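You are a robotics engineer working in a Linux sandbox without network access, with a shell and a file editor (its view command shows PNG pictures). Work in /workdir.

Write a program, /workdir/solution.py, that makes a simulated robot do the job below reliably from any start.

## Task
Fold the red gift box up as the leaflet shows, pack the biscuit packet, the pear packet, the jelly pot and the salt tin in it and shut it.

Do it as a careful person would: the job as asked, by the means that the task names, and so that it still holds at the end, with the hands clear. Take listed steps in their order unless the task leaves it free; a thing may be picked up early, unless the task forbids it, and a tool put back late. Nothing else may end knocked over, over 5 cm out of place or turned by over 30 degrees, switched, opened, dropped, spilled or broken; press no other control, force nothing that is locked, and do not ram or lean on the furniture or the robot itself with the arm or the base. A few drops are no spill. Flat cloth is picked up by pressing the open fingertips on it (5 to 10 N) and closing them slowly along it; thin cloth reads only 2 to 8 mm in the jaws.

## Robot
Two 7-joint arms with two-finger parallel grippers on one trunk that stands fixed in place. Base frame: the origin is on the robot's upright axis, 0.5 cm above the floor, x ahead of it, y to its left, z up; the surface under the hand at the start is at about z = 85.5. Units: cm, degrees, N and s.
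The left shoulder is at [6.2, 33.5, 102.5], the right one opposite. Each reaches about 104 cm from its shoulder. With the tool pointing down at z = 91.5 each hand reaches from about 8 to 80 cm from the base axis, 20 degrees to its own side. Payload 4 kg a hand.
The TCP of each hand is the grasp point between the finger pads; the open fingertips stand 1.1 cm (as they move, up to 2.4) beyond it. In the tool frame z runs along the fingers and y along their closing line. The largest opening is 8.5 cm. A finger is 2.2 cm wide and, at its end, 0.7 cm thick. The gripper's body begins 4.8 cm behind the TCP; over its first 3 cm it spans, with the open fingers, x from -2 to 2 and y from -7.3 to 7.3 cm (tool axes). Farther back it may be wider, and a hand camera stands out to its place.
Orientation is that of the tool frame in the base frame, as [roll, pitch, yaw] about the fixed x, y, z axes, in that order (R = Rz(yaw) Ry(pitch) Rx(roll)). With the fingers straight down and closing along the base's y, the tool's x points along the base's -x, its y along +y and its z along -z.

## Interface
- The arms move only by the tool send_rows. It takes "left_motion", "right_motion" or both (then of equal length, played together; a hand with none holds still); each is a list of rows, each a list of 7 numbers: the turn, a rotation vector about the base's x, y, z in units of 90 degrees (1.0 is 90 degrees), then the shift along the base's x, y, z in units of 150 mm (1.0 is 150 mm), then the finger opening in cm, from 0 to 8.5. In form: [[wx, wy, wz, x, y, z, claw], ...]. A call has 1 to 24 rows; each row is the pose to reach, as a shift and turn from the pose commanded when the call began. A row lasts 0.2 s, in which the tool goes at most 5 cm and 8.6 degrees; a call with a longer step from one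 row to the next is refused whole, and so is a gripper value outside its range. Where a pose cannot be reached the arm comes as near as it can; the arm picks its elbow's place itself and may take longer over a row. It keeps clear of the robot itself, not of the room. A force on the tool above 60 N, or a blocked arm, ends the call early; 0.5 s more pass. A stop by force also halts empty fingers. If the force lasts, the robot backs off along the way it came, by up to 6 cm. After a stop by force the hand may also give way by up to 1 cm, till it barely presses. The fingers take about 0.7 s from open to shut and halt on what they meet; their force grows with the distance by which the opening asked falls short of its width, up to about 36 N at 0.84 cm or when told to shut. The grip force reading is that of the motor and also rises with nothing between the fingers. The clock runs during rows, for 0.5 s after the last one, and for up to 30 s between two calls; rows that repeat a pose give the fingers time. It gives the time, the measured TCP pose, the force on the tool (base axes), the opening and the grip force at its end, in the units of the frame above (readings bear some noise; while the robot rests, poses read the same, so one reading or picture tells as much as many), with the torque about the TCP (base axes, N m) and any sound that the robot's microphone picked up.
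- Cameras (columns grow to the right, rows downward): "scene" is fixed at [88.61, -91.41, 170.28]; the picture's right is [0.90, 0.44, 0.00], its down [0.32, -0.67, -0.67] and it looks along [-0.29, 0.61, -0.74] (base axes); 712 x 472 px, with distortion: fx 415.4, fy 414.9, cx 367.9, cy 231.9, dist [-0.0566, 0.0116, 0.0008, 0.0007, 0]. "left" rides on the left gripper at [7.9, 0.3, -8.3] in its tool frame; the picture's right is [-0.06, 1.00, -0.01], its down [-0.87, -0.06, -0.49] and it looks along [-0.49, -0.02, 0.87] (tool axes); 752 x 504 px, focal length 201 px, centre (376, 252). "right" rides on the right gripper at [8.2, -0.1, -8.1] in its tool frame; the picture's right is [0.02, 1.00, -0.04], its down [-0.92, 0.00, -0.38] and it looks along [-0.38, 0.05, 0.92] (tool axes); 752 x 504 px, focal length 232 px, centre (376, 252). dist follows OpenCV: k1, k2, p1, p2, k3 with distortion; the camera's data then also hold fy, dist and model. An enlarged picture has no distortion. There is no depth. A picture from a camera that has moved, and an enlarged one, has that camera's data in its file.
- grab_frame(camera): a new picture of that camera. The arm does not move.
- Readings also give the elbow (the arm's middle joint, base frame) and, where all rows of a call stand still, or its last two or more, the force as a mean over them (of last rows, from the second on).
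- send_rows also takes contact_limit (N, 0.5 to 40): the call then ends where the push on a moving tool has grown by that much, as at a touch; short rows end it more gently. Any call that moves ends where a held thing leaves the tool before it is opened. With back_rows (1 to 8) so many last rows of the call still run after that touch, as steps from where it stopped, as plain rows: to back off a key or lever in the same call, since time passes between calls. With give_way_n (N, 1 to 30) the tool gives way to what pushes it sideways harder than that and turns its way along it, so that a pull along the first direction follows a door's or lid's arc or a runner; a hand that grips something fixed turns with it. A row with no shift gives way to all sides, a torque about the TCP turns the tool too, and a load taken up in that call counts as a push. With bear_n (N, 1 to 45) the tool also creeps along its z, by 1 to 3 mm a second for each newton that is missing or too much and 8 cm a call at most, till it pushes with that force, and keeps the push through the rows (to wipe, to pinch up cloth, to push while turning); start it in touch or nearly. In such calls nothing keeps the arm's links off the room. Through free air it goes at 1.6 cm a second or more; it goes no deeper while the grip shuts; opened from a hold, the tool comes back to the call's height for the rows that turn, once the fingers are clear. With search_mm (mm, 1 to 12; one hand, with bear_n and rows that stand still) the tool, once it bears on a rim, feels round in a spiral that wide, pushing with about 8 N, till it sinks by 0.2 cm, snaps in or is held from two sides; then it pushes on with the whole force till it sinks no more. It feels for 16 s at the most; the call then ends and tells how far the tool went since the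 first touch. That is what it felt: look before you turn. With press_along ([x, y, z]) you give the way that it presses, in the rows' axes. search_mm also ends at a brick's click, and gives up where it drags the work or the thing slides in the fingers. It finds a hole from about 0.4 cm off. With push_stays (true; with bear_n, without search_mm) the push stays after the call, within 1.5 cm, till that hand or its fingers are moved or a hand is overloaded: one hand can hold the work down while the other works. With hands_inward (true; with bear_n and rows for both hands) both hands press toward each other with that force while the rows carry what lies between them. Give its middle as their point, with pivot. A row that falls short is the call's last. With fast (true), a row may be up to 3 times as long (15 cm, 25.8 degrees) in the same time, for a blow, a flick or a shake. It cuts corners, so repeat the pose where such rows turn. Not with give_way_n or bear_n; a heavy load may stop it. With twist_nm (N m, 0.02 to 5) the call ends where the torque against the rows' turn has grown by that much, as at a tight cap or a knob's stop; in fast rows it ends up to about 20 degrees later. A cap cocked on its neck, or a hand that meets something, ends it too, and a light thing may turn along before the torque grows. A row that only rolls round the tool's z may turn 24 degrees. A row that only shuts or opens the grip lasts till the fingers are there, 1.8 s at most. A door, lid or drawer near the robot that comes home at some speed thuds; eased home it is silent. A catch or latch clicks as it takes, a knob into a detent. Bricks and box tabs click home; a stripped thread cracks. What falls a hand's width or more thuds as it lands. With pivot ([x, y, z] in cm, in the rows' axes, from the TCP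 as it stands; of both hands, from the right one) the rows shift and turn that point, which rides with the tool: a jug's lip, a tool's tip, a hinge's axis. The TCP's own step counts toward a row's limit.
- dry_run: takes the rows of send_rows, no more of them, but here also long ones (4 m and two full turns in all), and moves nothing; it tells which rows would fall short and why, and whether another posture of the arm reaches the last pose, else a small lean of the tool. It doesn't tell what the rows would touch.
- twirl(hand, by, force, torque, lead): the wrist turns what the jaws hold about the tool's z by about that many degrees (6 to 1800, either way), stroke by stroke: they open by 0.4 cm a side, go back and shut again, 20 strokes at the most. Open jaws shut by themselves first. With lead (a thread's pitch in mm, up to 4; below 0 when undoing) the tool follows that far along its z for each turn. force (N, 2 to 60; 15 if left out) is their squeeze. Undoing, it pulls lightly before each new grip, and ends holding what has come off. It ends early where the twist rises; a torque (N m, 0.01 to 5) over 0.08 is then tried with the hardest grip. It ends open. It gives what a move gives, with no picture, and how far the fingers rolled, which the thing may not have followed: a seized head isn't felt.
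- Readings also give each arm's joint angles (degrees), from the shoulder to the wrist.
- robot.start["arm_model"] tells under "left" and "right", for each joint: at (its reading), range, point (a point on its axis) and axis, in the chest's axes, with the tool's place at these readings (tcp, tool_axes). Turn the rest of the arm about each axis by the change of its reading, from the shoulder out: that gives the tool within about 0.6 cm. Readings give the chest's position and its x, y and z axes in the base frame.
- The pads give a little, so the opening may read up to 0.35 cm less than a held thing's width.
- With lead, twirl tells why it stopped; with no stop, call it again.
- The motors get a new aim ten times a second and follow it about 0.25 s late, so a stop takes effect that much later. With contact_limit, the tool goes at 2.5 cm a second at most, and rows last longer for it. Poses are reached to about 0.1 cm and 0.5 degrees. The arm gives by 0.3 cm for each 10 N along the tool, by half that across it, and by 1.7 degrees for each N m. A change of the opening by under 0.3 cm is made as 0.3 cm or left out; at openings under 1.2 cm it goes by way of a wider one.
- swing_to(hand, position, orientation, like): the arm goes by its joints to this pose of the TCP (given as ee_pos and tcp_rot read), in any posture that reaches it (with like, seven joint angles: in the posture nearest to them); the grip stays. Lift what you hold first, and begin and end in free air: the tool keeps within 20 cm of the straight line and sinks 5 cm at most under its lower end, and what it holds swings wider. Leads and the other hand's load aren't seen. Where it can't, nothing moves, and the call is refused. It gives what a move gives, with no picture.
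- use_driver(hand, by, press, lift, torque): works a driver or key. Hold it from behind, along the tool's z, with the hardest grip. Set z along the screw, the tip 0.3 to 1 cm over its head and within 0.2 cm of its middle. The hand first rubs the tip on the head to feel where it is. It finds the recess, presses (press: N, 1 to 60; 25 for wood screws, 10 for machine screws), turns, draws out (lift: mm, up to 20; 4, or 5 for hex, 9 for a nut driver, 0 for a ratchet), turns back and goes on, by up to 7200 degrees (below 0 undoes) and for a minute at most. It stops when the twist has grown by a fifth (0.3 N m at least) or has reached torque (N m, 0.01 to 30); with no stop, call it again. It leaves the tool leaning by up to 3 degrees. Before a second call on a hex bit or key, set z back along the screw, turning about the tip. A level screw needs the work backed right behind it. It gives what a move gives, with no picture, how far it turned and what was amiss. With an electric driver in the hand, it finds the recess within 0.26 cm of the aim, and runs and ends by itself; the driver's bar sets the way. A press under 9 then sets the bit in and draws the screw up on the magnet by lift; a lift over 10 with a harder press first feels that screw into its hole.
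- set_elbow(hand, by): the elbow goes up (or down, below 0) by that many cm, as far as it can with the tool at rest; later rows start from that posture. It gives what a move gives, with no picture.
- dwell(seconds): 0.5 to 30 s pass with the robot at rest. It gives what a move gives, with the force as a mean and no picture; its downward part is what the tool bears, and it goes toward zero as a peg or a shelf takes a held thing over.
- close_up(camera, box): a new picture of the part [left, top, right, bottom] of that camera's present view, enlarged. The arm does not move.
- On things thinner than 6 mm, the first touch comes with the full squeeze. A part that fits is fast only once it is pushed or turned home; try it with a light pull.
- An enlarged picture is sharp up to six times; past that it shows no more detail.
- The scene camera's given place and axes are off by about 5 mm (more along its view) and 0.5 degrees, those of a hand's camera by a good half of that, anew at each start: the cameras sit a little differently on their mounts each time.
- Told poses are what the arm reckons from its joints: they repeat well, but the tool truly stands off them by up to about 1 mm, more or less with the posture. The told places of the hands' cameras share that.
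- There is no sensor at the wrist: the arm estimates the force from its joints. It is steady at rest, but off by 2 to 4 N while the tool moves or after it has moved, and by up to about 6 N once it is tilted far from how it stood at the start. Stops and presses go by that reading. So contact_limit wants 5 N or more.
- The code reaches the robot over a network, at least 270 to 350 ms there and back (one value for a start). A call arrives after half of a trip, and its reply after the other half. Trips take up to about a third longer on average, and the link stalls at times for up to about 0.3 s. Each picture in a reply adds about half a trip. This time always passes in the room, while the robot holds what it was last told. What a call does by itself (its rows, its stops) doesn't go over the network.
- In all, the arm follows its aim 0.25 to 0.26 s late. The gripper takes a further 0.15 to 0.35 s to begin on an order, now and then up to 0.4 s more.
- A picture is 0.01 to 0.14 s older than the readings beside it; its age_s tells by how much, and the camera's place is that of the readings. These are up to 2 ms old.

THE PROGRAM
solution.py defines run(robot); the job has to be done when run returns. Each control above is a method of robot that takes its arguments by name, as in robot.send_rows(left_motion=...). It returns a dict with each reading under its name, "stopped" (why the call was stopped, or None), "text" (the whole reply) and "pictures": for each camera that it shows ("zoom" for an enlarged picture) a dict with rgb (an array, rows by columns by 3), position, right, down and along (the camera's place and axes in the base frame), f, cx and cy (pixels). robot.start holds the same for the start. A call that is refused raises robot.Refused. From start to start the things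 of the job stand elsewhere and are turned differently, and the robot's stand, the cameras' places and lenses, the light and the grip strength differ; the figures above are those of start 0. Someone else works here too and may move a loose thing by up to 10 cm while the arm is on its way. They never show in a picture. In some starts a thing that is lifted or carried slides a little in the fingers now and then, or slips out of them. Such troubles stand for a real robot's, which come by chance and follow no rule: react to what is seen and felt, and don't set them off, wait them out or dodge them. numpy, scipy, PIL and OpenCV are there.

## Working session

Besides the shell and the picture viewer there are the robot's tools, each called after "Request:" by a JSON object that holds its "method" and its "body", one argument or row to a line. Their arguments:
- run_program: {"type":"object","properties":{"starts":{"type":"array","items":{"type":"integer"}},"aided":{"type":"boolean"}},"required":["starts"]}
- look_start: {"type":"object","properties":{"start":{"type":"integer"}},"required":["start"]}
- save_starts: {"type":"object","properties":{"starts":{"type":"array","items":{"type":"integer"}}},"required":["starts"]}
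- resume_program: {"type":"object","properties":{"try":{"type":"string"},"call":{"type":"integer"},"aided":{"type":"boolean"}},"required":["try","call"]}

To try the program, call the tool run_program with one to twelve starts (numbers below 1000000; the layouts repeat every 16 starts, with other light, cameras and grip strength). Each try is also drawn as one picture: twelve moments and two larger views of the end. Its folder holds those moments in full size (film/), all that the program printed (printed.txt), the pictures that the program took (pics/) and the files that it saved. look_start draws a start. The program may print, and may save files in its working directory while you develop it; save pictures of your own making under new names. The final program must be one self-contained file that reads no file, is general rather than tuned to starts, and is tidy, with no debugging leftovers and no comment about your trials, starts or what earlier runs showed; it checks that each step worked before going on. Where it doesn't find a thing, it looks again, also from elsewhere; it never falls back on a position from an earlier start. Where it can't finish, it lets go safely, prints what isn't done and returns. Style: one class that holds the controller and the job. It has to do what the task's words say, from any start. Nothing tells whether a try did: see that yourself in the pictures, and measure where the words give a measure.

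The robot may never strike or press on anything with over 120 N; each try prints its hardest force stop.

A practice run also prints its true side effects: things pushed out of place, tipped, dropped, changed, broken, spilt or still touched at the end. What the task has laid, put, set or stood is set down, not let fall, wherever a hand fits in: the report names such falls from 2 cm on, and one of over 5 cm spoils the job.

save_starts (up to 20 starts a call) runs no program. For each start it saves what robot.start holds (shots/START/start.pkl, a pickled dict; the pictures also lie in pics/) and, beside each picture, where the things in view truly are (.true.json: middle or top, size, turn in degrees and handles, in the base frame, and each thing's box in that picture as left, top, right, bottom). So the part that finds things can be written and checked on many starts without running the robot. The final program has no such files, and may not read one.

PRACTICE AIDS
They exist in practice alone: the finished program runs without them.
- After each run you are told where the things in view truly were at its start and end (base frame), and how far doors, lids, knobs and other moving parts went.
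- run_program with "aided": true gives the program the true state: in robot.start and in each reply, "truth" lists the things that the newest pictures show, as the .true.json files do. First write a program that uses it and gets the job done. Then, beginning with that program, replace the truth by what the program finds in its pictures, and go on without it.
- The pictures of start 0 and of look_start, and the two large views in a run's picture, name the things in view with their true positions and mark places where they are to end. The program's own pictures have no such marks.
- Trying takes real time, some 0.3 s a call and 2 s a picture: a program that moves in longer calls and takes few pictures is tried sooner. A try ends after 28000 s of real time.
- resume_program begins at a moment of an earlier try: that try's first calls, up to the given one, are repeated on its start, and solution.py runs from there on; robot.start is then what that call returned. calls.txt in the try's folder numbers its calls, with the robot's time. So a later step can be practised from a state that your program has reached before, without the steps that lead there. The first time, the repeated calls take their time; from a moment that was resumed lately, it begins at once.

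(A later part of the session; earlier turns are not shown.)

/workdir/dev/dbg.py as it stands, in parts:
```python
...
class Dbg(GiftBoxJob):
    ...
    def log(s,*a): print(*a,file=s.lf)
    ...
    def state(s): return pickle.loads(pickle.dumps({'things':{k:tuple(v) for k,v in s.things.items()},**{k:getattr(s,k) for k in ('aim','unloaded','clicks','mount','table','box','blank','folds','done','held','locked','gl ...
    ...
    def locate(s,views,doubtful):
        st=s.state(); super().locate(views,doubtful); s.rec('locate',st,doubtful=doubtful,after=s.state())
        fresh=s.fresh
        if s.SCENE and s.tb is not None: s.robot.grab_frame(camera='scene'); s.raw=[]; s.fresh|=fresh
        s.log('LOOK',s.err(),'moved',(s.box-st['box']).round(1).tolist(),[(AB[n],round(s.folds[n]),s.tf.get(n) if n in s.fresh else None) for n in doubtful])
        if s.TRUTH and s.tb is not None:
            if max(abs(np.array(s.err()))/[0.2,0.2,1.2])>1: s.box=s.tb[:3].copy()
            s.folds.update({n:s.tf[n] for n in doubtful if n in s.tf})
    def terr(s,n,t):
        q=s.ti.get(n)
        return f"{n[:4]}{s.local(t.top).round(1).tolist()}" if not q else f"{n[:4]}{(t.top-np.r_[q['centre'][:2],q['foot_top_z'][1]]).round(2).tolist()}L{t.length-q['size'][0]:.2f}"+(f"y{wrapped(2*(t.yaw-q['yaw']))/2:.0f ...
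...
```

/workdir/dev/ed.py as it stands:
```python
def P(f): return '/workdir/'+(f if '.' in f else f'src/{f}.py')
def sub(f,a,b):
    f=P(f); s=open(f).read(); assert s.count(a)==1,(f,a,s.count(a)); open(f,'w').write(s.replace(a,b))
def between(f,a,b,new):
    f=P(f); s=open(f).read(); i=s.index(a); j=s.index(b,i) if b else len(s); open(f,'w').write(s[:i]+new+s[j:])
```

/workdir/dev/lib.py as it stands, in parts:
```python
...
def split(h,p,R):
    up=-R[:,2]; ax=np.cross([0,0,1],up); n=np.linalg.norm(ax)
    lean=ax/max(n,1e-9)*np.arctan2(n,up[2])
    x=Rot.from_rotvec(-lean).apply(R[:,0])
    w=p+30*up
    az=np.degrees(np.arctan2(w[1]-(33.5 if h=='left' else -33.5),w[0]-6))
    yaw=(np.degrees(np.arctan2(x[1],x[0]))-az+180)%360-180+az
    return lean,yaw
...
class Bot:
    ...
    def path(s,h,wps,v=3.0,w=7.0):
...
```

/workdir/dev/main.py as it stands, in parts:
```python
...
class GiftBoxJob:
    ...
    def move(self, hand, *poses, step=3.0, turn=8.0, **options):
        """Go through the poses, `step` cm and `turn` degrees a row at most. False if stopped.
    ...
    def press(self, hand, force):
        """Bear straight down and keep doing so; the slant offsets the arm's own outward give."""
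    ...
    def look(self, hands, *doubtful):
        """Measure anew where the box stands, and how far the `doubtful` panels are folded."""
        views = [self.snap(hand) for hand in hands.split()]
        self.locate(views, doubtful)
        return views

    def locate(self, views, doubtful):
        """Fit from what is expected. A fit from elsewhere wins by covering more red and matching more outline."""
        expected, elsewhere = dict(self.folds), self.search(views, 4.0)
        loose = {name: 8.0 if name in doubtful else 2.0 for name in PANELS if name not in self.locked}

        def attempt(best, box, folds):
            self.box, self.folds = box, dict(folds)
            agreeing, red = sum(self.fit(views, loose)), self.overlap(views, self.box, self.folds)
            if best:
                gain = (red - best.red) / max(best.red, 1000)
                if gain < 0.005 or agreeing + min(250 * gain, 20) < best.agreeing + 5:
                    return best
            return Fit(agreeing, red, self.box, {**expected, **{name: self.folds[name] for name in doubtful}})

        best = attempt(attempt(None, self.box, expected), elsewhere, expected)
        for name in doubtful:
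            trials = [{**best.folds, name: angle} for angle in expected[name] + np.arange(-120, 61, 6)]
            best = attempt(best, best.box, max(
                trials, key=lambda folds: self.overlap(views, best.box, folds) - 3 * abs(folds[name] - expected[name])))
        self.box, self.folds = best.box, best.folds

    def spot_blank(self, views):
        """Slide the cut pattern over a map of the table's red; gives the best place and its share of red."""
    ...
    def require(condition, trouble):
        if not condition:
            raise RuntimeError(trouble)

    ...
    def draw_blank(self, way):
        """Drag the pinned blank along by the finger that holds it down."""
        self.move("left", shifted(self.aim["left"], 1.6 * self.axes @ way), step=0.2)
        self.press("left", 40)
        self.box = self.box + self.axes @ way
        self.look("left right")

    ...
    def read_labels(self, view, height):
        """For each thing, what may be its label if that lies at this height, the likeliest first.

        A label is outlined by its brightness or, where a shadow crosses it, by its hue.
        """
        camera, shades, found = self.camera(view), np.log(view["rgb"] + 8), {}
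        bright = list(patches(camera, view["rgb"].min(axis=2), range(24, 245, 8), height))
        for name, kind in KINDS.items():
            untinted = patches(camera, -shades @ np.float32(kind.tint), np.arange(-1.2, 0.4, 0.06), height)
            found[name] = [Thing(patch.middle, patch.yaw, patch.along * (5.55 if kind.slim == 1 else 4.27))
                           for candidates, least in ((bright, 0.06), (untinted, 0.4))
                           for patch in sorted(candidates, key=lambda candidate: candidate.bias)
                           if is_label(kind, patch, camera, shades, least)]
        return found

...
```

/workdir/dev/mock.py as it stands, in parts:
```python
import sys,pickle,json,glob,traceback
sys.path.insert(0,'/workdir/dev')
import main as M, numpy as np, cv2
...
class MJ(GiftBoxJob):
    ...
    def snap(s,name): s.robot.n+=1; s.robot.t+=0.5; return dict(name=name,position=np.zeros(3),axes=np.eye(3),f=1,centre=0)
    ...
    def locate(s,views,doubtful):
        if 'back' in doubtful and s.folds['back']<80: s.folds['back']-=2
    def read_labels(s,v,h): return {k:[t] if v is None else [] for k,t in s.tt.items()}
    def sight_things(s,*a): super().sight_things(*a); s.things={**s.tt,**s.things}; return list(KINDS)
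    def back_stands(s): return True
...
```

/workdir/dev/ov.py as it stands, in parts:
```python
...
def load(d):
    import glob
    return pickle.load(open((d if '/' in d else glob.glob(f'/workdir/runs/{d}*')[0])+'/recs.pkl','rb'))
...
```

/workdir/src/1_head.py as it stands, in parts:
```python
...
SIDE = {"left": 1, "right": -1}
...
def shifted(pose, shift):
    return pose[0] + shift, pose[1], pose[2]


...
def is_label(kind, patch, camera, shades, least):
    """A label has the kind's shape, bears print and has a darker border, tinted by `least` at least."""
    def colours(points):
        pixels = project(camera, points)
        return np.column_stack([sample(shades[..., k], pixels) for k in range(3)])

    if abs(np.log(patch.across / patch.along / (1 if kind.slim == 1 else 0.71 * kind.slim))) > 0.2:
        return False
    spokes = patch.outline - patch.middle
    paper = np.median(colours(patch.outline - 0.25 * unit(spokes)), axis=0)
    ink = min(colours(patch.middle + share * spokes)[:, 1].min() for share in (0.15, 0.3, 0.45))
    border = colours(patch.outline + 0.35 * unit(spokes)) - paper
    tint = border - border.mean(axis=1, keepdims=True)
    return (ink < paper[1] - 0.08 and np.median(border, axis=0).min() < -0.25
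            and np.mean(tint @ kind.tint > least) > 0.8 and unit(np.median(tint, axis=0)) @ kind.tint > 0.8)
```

View /workdir/pics/m.png

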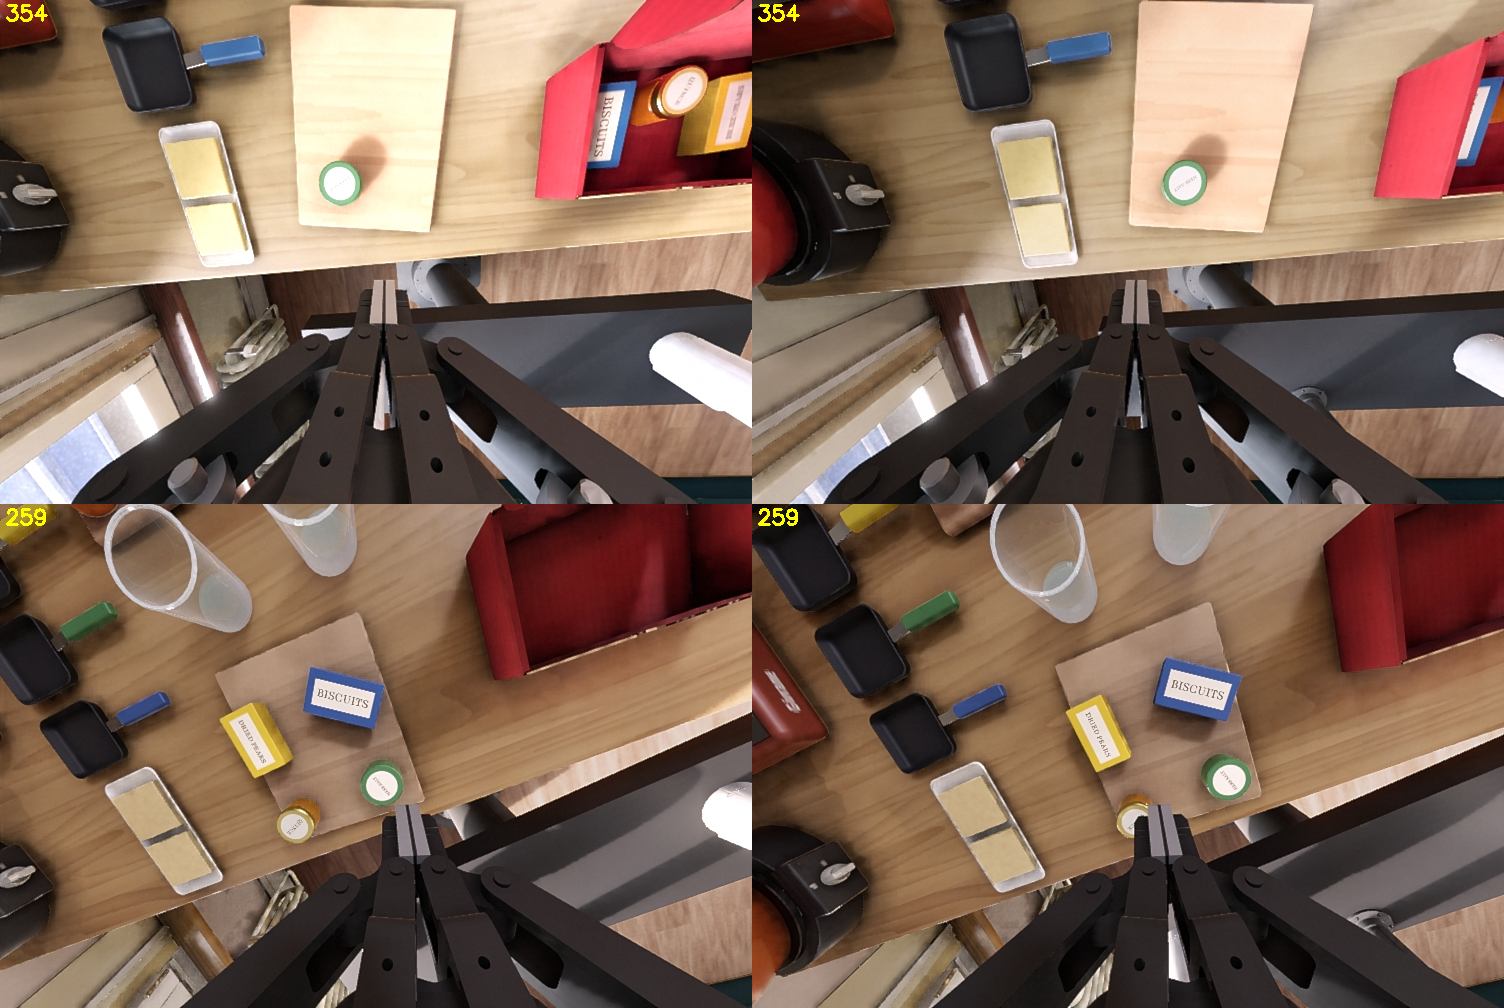

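```bash
cd /workdir && cat > /tmp/e3.py <<'E'
import sys; sys.path.insert(0,'/workdir/dev')
from ed import *
sub('1_head','''"""A label has the kind's shape, bears print and has a darker border, tinted by `least` at least."""''','''"""A label has the kind's shape, shows print unless it glares, and has a darker border, tinted by `least` or more."""''')
sub('1_head','''    return (ink < paper[1] - 0.08 and np.median''','''    return ((ink < paper[1] - 0.08 or paper.min() > np.log(245)) and np.median''')
sub('5_pack','else 4.27','else 4.31')
E
python3 /tmp/e3.py && ./build && cd dev && OMP_NUM_THREADS=1 OPENBLAS_NUM_THREADS=1 python3 t_lab3.py 05 && cd .. && ./res 055_start63 23 'j.press("left",40)
j.fold_until("right", "front", 78, j.raise_front)'; ./lg 055_start63 21 26; ./lg 055_start61 21 26;  sed -n 20,27p runs/055_start63/calls.txt
```

```text
t 0.545649527686916
biscuit packet 25 of 25 mean [ 0.01 -0.02  0.05  0.03] max [0.08 0.1  0.26 0.14]
  missed []
  off [('055_start54:366', [-0.1, -0.2, 0.7, -0.1])]
  glance 55 [('055_start61:280', 'in', None)]
pear packet 44 of 46 mean [ 0.03  0.02  0.03 -0.05] max [0.19 0.14 0.25 0.16]
  missed ['054_start32:300', '054_start32:308']
  off []
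  glance 50 []
jelly pot 48 of 56 mean [ 0.03 -0.    0.06  0.04] max [0.11 0.15 0.27 0.35]
  missed ['054_start32:308', '054_start36:255', '055_start49:259', '055_start54:260', '055_start54:273', '055_start55:297', '055_start56:351', '055_start61:285']
  off []
  glance 48 []
salt tin 64 of 73 mean [ 0.02 -0.01  0.06  0.03] max [0.2  0.14 0.28 0.12]
  missed ['054_start32:304', '054_start36:255', '055_start53:251', '055_start53:265', '055_start54:297', '055_start54:366', '055_start54:370', '055_start54:374', '055_start57:284']
  off []
  glance 50 []
21 pin l[4.9,7.5,1.1] F[-1,0,0] g0.0 D57
LOOK [-0.02, -0.06, 0.28] moved [-0.0, -0.0, -0.0] []
25 pin/press l[4.9,7.6,0.6] F[0,-2,16] g0.0 D56
26 pry/travel r[-13.8,5.4,7.9] F[-1,1,0] g0.0 D54
21 pin l[5.0,7.5,1.1] F[-1,2,0] g0.0 D66
LOOK [0.05, 0.05, -0.0] moved [-0.0, 0.1, -0.0] []
25 pin/press l[4.9,7.5,0.8] F[2,-1,15] g0.0 D65
26 pry/travel r[-13.7,5.5,8.0] F[-1,-2,-1] g0.0 D44
20 51.7 s send_rows
21 53.1 s send_rows
22 53.5 s grab_frame
23 54.0 s grab_frame
24 54.8 s grab_frame
25 56.9 s send_rows
26 59.7 s send_rows
27 62.0 s send_rows
```

Request:
{"method": "resume_program", "body": {
  "try": "055_start63",
  "call": 23,
  "aided": true
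}}

```text
start 63: the program ran to its end; ended at 99 s after 20 calls; force stops 0; side effects: gift box is still touched; picture: runs/056_start63/film.png
truly, at the start (base frame, cm): red gift box middle [57.9, -8.7, 86.6], turned -84.0 degrees; biscuit packet middle [63.3, 31.3, 89.0], turned -157.0 degrees; red gift box inside top [58.3, -8.7, 86.7], turned -84.0 degrees; pear packet middle [60.6, 23.4, 88.9], turned 138.0 degrees; jelly pot middle [51.2, 27.3, 89.4], turned 54.0 degrees; salt tin middle [53.5, 35.8, 89.1], turned -86.0 degrees; red gift box front wall middle [49.0, -9.6, 86.6], turned to 0.0 degrees (shut 90.0, open 0.0); red gift box left front ear middle [47.8, 2.9, 86.6], turned to -0.0 degrees (shut 90.0, open 0.0); red gift box right front ear middle [50.3, -22.1, 86.6], turned to -0.0 degrees (shut 90.0, open 0.0); red gift box left outer wall middle [56.6, 4.2, 86.6], turned to 0.0 degrees (shut 90.0, open 0.0); serving board middle [57.1, 28.9, 87.1], turned -103.0 degrees; red gift box left wall top middle [56.3, 7.4, 86.6], turned to 0.0 degrees (shut 90.0, open 0.0); red gift box right outer wall middle [59.2, -21.6, 86.6], turned to 0.0 degrees (shut 90.0, open 0.0); red gift box left inner wall middle [56.0, 10.4, 86.6], turned to 0.0 degrees (shut 90.0, open 0.0); red gift box back wall middle [66.9, -7.8, 86.6], turned to -0.0 degrees (shut 90.0, open 0.0); red gift box right wall top middle [59.5, -24.7, 86.6], turned to 0.0 degrees (shut 90.0, open 0.0)
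truly, at the end (base frame, cm): red gift box middle [57.2, -8.5, 86.6], turned -83.0 degrees; biscuit packet middle [63.3, 31.3, 89.0], turned -157.0 degrees; red gift box inside top [57.6, -8.5, 86.7], turned -83.0 degrees; pear packet middle [60.6, 23.4, 88.9], turned 138.0 degrees; salt tin middle [53.5, 35.8, 89.1], turned -86.0 degrees; red gift box left back ear middle [64.6, 4.9, 86.6], turned to 0.0 degrees (shut 90.0, open 0.0); red gift box left outer wall middle [55.7, 4.4, 86.6], turned to 0.0 degrees (shut 90.0, open 0.0); red gift box left wall top middle [55.4, 7.5, 86.6], turned to -0.0 degrees (shut 90.0, open 0.0); red gift box front wall middle [51.1, -9.2, 89.4], turned to 90.0 degrees (shut 90.0, open 0.0); red gift box back wall middle [66.2, -7.5, 86.6], turned to 0.0 degrees (shut 90.0, open 0.0); red gift box left inner wall middle [55.0, 10.6, 86.6], turned to -0.0 degrees (shut 90.0, open 0.0); red gift box left front ear middle [48.9, 3.0, 89.3], turned to -17.2 degrees (shut 90.0, open 0.0); red gift box left lid wing middle [73.9, 4.9, 86.6], turned to 0.0 degrees (shut 90.0, open 0.0); red gift box right front ear middle [51.8, -21.7, 89.3], turned to -17.2 degrees (shut 90.0, open 0.0); red gift box lid middle [75.0, -6.5, 86.6], turned to -0.0 degrees (shut 90.0, open 0.0); red gift box right outer wall middle [58.7, -21.4, 86.6], turned to -0.0 degrees (shut 90.0, open 0.0)
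truly, parts that move: red gift box front wall turns from 90 (shut) to 0 (open) degrees: 0 at the start, 0 to 152.1 on the way, 90 at the end; red gift box left front ear turns from 90 (shut) to 0 (open) degrees: -0 at the start, -36.8 to -0 on the way, -17.2 at the end; red gift box right front ear turns from 90 (shut) to 0 (open) degrees: -0 at the start, -36.8 to -0 on the way, -17.2 at the end; red gift box left outer wall turns from 90 (shut) to 0 (open) degrees: 0 at the start, 0 to 0 on the way, 0 at the end; red gift box left wall top turns from 90 (shut) to 0 (open) degrees: 0 at the start, 0 to 0 on the way, -0 at the end; red gift box right outer wall turns from 90 (shut) to 0 (open) degrees: 0 at the start, 0 to 0 on the way, -0 at the end; red gift box left inner wall turns from 90 (shut) to 0 (open) degrees: 0 at the start, 0 to 0 on the way, -0 at the end; red gift box back wall turns from 90 (shut) to 0 (open) degrees: -0 at the start, -0 to -0 on the way, 0 at the end
```

```bash
cd /workdir && ./lg 056_start63 20 60; ./res 055_start56 99 'j.press("right",15)
j.look("left")
j.fold_until("left", "left back ear", 70, lambda: j.sweep_ear("left", 1))
j.fold_side("left")'
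```

```text
24 press l[4.9,7.6,0.6] F[1,-1,16] g0.0 D56
25 pry/travel r[-13.8,5.5,7.9] F[-1,0,1] g0.0 D54
26 raise_front/pry r[-13.6,5.5,-0.5] F[-1,0,0] g0.0 D50
27 raise_front/pry r[-15.0,5.5,8.0] F[1,0,-1] g0.0 D53
28 pry/draw_blank l[4.3,7.8,0.6] F[13,-3,37] g0.0 D55 box[-0.6,0.1,0.3]t0
29 draw_blank/press l[4.2,7.9,0.6] F[13,-3,38] g0.0 D55 box[-0.6,0.2,0.3]t0
LOOK [-0.03, -0.03, -0.09] moved [0.4, 0.3, 0.4] []
33 raise_front/pry r[-13.7,5.5,1.9] F[0,0,0] g0.0 D51
34 raise_front/pry r[-13.0,5.5,-0.3] F[-13,0,4] g0.0 D51
35 raise_front/pry r[-13.0,5.5,-0.4] F[-21,-2,7] g0.0 D52
36 raise_front/pry r[-11.1,5.6,3.6] F[-4,0,-1] g0.0 D54 FW=49
37 raise_front r[-12.6,5.5,3.3] F[1,-1,0] g0.0 D52 FW=36
38 raise_front r[-12.6,-1.8,2.1] F[1,0,1] g0.0 D49
39 raise_front/crease r[-3.4,-1.8,2.6] F[-12,-2,7] g0.0 D57 LFE=-20 FW=148 RFE=-20
40 crease/wait LFE=-37 FW=152 RFE=-37
41 raise_front/crease r[-11.2,-1.8,8.9] F[1,-3,0] g0.0 D53 LFE=-17 FW=90 RFE=-17
LOOK [-0.13, 0.02, 0.37] moved [0.0, -0.0, 0.5] [('FW', 89, 90.0)]
```

```bash
cd /workdir && cat > /tmp/e3.py <<'E'
import sys; sys.path.insert(0,'/workdir/dev')
from ed import *
sub('4_fold','''        self.move("left", shifted(self.aim["left"], 1.6 * self''','''        self.press("left", 12)
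        self.move("left", shifted(self.aim["left"], 1.5 * self''')
E
python3 /tmp/e3.py
```

```text
(no output)
```

Request:
{"method": "resume_program", "body": {
  "try": "055_start56",
  "call": 99,
  "aided": true
}}

```text
start 56: the program ran to its end; ended at 386 s after 49 calls; force stops 0; side effects: gift box right back ear is still touched; picture: runs/057_start56/film.png
truly, at the start (base frame, cm): red gift box middle [48.5, -25.3, 86.4], turned -78.0 degrees; biscuit packet middle [52.4, 16.2, 88.9], turned -85.0 degrees; red gift box inside top [48.9, -25.2, 86.5], turned -78.0 degrees; pear packet middle [47.9, 9.3, 88.6], turned -4.0 degrees; jelly pot middle [39.1, 12.5, 89.1], turned 19.0 degrees; salt tin middle [42.2, 20.6, 88.8], turned -7.0 degrees; red gift box left front ear middle [37.3, -14.9, 86.4], turned to -0.0 degrees (shut 90.0, open 0.0); red gift box left outer wall middle [45.8, -12.6, 86.4], turned to 0.0 degrees (shut 90.0, open 0.0); red gift box front wall middle [39.8, -27.2, 86.4], turned to 0.0 degrees (shut 90.0, open 0.0); red gift box left wall top middle [45.2, -9.5, 86.4], turned to 0.0 degrees (shut 90.0, open 0.0); red gift box left inner wall middle [44.5, -6.5, 86.4], turned to 0.0 degrees (shut 90.0, open 0.0); red gift box left back ear middle [54.6, -11.2, 86.4], turned to 0.0 degrees (shut 90.0, open 0.0); red gift box back wall middle [57.3, -23.4, 86.4], turned to -0.0 degrees (shut 90.0, open 0.0); serving board middle [48.0, 14.4, 86.9], turned -116.0 degrees; red gift box right front ear middle [42.5, -39.4, 86.4], turned to -0.0 degrees (shut 90.0, open 0.0); red gift box right outer wall middle [51.2, -38.0, 86.4], turned to 0.0 degrees (shut 90.0, open 0.0)
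truly, at the end (base frame, cm): red gift box middle [48.3, -24.9, 86.4], turned -78.0 degrees; biscuit packet middle [52.4, 16.2, 88.9], turned -85.0 degrees; red gift box inside top [48.7, -24.9, 86.5], turned -78.0 degrees; pear packet middle [47.9, 9.3, 88.6], turned -4.0 degrees; jelly pot middle [39.1, 12.5, 89.1], turned 19.0 degrees; salt tin middle [42.2, 20.6, 88.8], turned -7.0 degrees; red gift box right back ear middle [53.8, -33.8, 89.3], turned to 90.0 degrees (shut 90.0, open 0.0); red gift box right outer wall middle [51.0, -37.6, 86.6], turned to 3.4 degrees (shut 90.0, open 0.0); red gift box right front ear middle [47.0, -35.4, 89.2], turned to 87.4 degrees (shut 90.0, open 0.0); red gift box right wall top middle [51.6, -40.7, 86.8], turned to 0.2 degrees (shut 90.0, open 0.0); red gift box right lid wing middle [57.2, -34.7, 98.4], turned to 0.0 degrees (shut 90.0, open 0.0); red gift box right inner wall middle [52.3, -43.7, 87.0], turned to 0.0 degrees (shut 90.0, open 0.0); red gift box back wall middle [54.4, -23.7, 89.3], turned to 87.7 degrees (shut 90.0, open 0.0); red gift box left lid wing middle [53.4, -12.4, 98.4], turned to -23.8 degrees (shut 90.0, open 0.0); red gift box left wall top middle [46.3, -15.3, 92.2], turned to 88.3 degrees (shut 90.0, open 0.0); red gift box lid middle [54.9, -23.6, 98.2], turned to -1.1 degrees (shut 90.0, open 0.0)
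truly, parts that move: red gift box left front ear turns from 90 (shut) to 0 (open) degrees: -0 at the start, -27.7 to 150.1 on the way, 89.5 at the end; red gift box left outer wall turns from 90 (shut) to 0 (open) degrees: 0 at the start, 0 to 90.4 on the way, 89.5 at the end; red gift box front wall turns from 90 (shut) to 0 (open) degrees: 0 at the start, 0 to 149.9 on the way, 89.3 at the end; red gift box left wall top turns from 90 (shut) to 0 (open) degrees: 0 at the start, 0 to 103.7 on the way, 88.3 at the end; red gift box left inner wall turns from 90 (shut) to 0 (open) degrees: 0 at the start, 0 to 106.4 on the way, 91 at the end; red gift box left back ear turns from 90 (shut) to 0 (open) degrees: 0 at the start, 0 to 154 on the way, 89.5 at the end; red gift box back wall turns from 90 (shut) to 0 (open) degrees: -0 at the start, -0 to 91.8 on the way, 87.7 at the end; red gift box right front ear turns from 90 (shut) to 0 (open) degrees: -0 at the start, -27.7 to 148.7 on the way, 87.4 at the end
```

```bash
cd /workdir && ./lg 057_start56 99 170
```

```text
100 press r[4.4,-9.9,1.9] F[0,-2,18] g0.2 D28 RBE=89 RFE=88 BW=92 LW=-24
LOOK [0.13, -0.07, 0.73] moved [0.0, 0.0, 0.0] []
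103 sweep_ear/travel l[6.2,17.9,8.1] F[-3,-1,2] g0.0 D40
104 sweep_ear l[8.6,12.8,2.4] F[-1,0,2] g0.0 D43
105 sweep_ear/crease l[1.7,10.4,3.4] F[-2,-1,1] g0.0 D51 LBE=97 LFE=88
106 sweep_ear/crease l[3.3,6.4,3.6] F[-2,0,2] g0.0 D61 LBE=154
108 sweep_ear/crease l[3.7,13.6,8.4] F[-1,-1,3] g0.0 D46 LBE=97
LOOK [0.0, -0.08, 0.08] moved [0.0, -0.1, 0.6] [('LBE', 90, 95.7)]
111 raise_side/ease r[4.3,-9.8,1.9] F[-2,-2,3] g0.2 D29 LBE=91
112 raise_side/travel l[-0.3,21.8,12.7] F[-1,-2,3] g0.0 D44 FW=89
113 raise_side r[4.4,-10.2,1.9] F[0,-3,-2] g0.2 D32 RO=15 box[0.2,-0.3,0.1]t15
114 raise_side/press r[4.4,-10.3,1.9] F[0,-3,11] g0.2 D31 box[0.2,-0.3,0.1]t15
115 raise_side l[-0.3,21.1,4.8] F[-1,0,1] g0.0 D41 box[0.2,-0.3,0.1]t15
116 raise_side/crease l[-0.3,9.2,9.6] F[-3,6,7] g0.0 D52 LO=90 LFE=91 box[0.3,-0.3,0.1]t14
118 raise_side/crease l[-0.4,18.3,16.0] F[-1,-1,3] g0.0 D48 box[0.3,-0.3,0.1]t15
119 raise_side/ease r[4.4,-10.3,1.9] F[1,-3,2] g0.2 D32 box[0.3,-0.3,0.1]t15
120 raise_side r[4.3,-9.9,1.9] F[0,-2,1] g0.2 D29 RO=4 box[0.2,-0.0,-0.9]t0
121 raise_side/press r[4.3,-9.9,1.9] F[0,-3,14] g0.2 D28 box[0.2,-0.0,-0.9]t0
STANDS True 91.8
123 slacken_back/press r[4.3,-9.9,1.9] F[0,-3,8] g0.2 D28 box[0.2,-0.0,-0.9]t0
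124 slacken_back/ease r[4.3,-9.9,1.9] F[0,-3,2] g0.2 D29 box[0.2,-0.0,-0.9]t0
125 raise_side/slacken_back r[4.4,-9.9,2.1] F[2,-2,1] g0.2 D31 BW=87 box[0.2,-0.0,-0.9]t0
126 slacken_back/press r[4.4,-9.9,2.0] F[1,-3,5] g0.2 D31 box[0.2,-0.0,-0.9]t0
127 roll_side/travel l[1.2,22.4,7.8] F[0,-2,2] g4.23 D42 box[0.2,-0.0,-0.9]t0
128 roll_side/travel l[1.3,22.4,7.7] F[0,-2,1] g4.23 D42
129 roll_side l[1.5,12.8,7.2] F[-1,0,2] g4.23 D45 LT=2 LO=89 LFE=90
130 roll_side l[1.4,8.4,5.0] F[-3,0,3] g4.28 D48 LI=10 LT=88 LO=90
131 roll_side l[1.0,8.0,2.5] F[-2,-2,1] g4.28 D63 LI=32 LT=104
132 roll_side l[1.0,8.4,2.1] F[-2,0,1] g3.39 D62 LI=42
133 roll_side l[1.0,8.9,2.1] F[-3,1,0] g2.49/1.7 D62 LI=52
134 roll_side l[1.0,9.2,2.2] F[-1,0,1] g1.88/3.5 D62 LI=61 LT=102 LBE=90
135 roll_side l[1.0,9.5,2.2] F[0,-1,2] g1.57/11.4 D61 LI=78 LT=89
136 roll_side l[0.9,9.8,2.2] F[-1,1,4] g0.64 D61 LI=106 LT=74
137 let_go/grip l[0.9,9.8,2.2] F[0,0,2] g2.49 D61 LI=96 LT=83
138 roll_side/let_go l[-0.6,9.8,11.9] F[0,-1,1] g2.49 D64
LOOK [-0.09, -0.11, 0.83] moved [0.2, 0.1, -0.8] []
141 seat_tabs/travel l[1.0,9.8,8.8] F[-1,-1,2] g0.0 D62
142 seat_tabs/travel l[1.0,9.8,8.8] F[-1,-2,0] g0.0 D62
143 seat_tabs/grip l[1.0,9.8,8.8] F[-1,-2,0] g0.0 D62
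144 seat_tabs l[1.0,9.8,6.8] F[0,-2,0] g0.0 D61
145 seat_tabs/press l[1.0,9.8,6.5] F[1,-3,6] g0.0 D60 LI=91 LT=88 !heard: click,click
147 seat_tabs/ease l[1.0,9.8,6.5] F[1,-2,3] g0.0 D61
148 seat_tabs/let_go l[-1.0,10.0,15.8] F[0,-1,2] g0.0 D64
```

```bash
cd /workdir && python3 -c "
import pickle
R=[r for r in pickle.load(open('dev/riv.pkl','rb')) if r[2]=='else']
print(len(R),[(r[0][-2:],r[1],r[3]) for r in sorted(R,key=lambda r:r[3])[:16]])
"; W=200 ./lg 055_start60 296 303; grep -hE " (bisc|pear|jell|salt)\[" runs/055_start55/log.txt runs/055_start61/log.txt runs/054_start32/log.txt | grep -vE "put|set_down|spread|lid|tuck_in|squeeze" | sed -e 's/ J\[[^]]*\]//' | cut -c1-200 | head
```

```text
401 [('61', 185, 33), ('61', 211, 35), ('61', 41, 49), ('61', 231, 54), ('61', 223, 56), ('46', 35, 66), ('61', 34, 66), ('53', 36, 67), ('54', 36, 67), ('60', 36, 67), ('61', 80, 68), ('56', 443, 69), ('57', 35, 69), ('56', 36, 72), ('61', 87, 72), ('55', 35, 73)]
SIGHT jell[-0.01, 0.03, -0.04]L0.01 pear[0.07, -0.01, -0.05]L-0.17y1 salt[-0.03, 0.0, 0.04]L0.03
297 hop/travel l[-9.9,25.7,9.3] F[-1,2,1] g6.12 D41 box[-0.2,0.5,-1.8]t0
UNMOVED True pear[0.07, -0.02, -0.05]L-0.17y1
299 pick/travel l[-9.9,25.8,5.9] F[-1,1,0] g6.12 D40 box[-0.2,0.5,-1.8]t0 pear[-10.0,26.1,2.3]y7t0
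300 unmoved/unmoved box[-0.2,0.5,-1.8]t0 pear[-8.9,31.7,2.3]y14t0
UNMOVED False pear[0.15, 0.0, -0.05]L-0.17y-3
301 pick/grip l[-9.9,25.8,5.9] F[0,2,0] g6.12 D40 box[-0.2,0.5,-1.8]t0
302 pick l[-9.9,25.7,9.4] F[-1,1,0] g6.12 D42 box[-0.2,0.5,-1.8]t0
303  l[-9.9,25.7,15.4] F[-1,1,0] g6.12 D45 box[-0.2,0.5,-1.8]t0
177 raise_side l[-2.0,10.7,2.6] F[0,-7,4] g0.69 D31 box[0.1,0.6,0.8]t23 jell[-7.6,24.0,2.8]y11t0
180 raise_side/crease r[-0.2,-7.9,12.0] F[0,-4,2] g0.0 D52 RFE=90 RO=90 RBE=90 box[0.1,0.6,0.8]t23 pear[4.7,17.1,2.5]y-17t0 salt[-5.8,16.7,2.6]y64t0
181 crease/wait box[0.1,0.7,0.8]t23 bisc[1.8,24.4,2.5]y-17t0 jell[-7.6,24.2,2.8]y11t0
184 raise_side l[-2.0,10.5,2.7] F[0,1,2] g0.64 D36 box[0.1,0.7,-0.2]t0 bisc[1.8,24.6,2.5]y-18t0 pear[4.7,17.3,2.5]y-18t0 jell[-7.6,24.4,2.8]y11t0 salt[-5.8,17.0,2.6]y64t0
SIGHT pear[-0.09, -0.05, 0.16]L-0.24y0 jell[0.01, -0.15, 0.19]L0.07 bisc[-0.05, -0.09, 0.13]L-0.08y0 salt[-0.01, -0.1, 0.25]L0.03
SIGHT jell[-0.0, -0.12, 0.03]L0.01 bisc[-0.01, -0.08, 0.05]L-0.07y0 salt[0.01, -0.12, 0.1]L0.02
UNMOVED True bisc[0.04, -0.12, 0.05]L-0.07y0
UNMOVED True bisc[0.06, -0.1, 0.05]L-0.07y0
UNMOVED True bisc[0.09, -0.12, 0.05]L-0.07y0
UNMOVED True bisc[0.04, -0.01, 0.15]L-0.07y-0
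```

```bash
cd /workdir && cat > /tmp/e3.py <<'E'
import sys; sys.path.insert(0,'/workdir/dev')
from ed import *
sub('3_vision','''        views = [self.snap(hand) for hand in hands.split()]
        self.locate(views, doubtful)
        return views
''','''        self.require(any(self.locate([self.snap(name) for name in cameras], doubtful)
                         for cameras in (hands.split(), SIDE, self.mount)), "the box isn't to be seen")
''')
sub('3_vision','''        self.box, self.folds = best.box, best.folds
''','''        self.box, self.folds = best.box, best.folds
        return best.agreeing > 25
''')
sub('dev/dbg.py',"st=s.state(); super().locate(views,doubtful); s.rec","st=s.state(); ok=super().locate(views,doubtful); s.rec")
sub('dev/dbg.py',"    def terr(s,n,t):","        if not ok: s.log('LookError')\n        return ok\n    def terr(s,n,t):")
sub('dev/mock.py',"s.folds['back']-=2\n","s.folds['back']-=2\n        return True\n")
E
python3 /tmp/e3.py && ./build && python3 dev/chk.py | grep -v "The box is" | cut -c1-150 | head -20
```

```text
0 t816 
1 t822 r:park(swing)
2 t826 r:let_go(j3)
3 t826 r:park(swing)
4 t844 
5 t824 r:let_go(j3) r:park(j3,swing)
6 t819 
7 t838 
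8 t823 
9 t816 
10 t819 
11 t833 r:let_go(j3) r:park(j3,swing)
12 t820 r:raise_back(j6,ERR=0.4)
13 t827 r:let_go(j3) r:park(swing)
14 t824 
15 t855 
```

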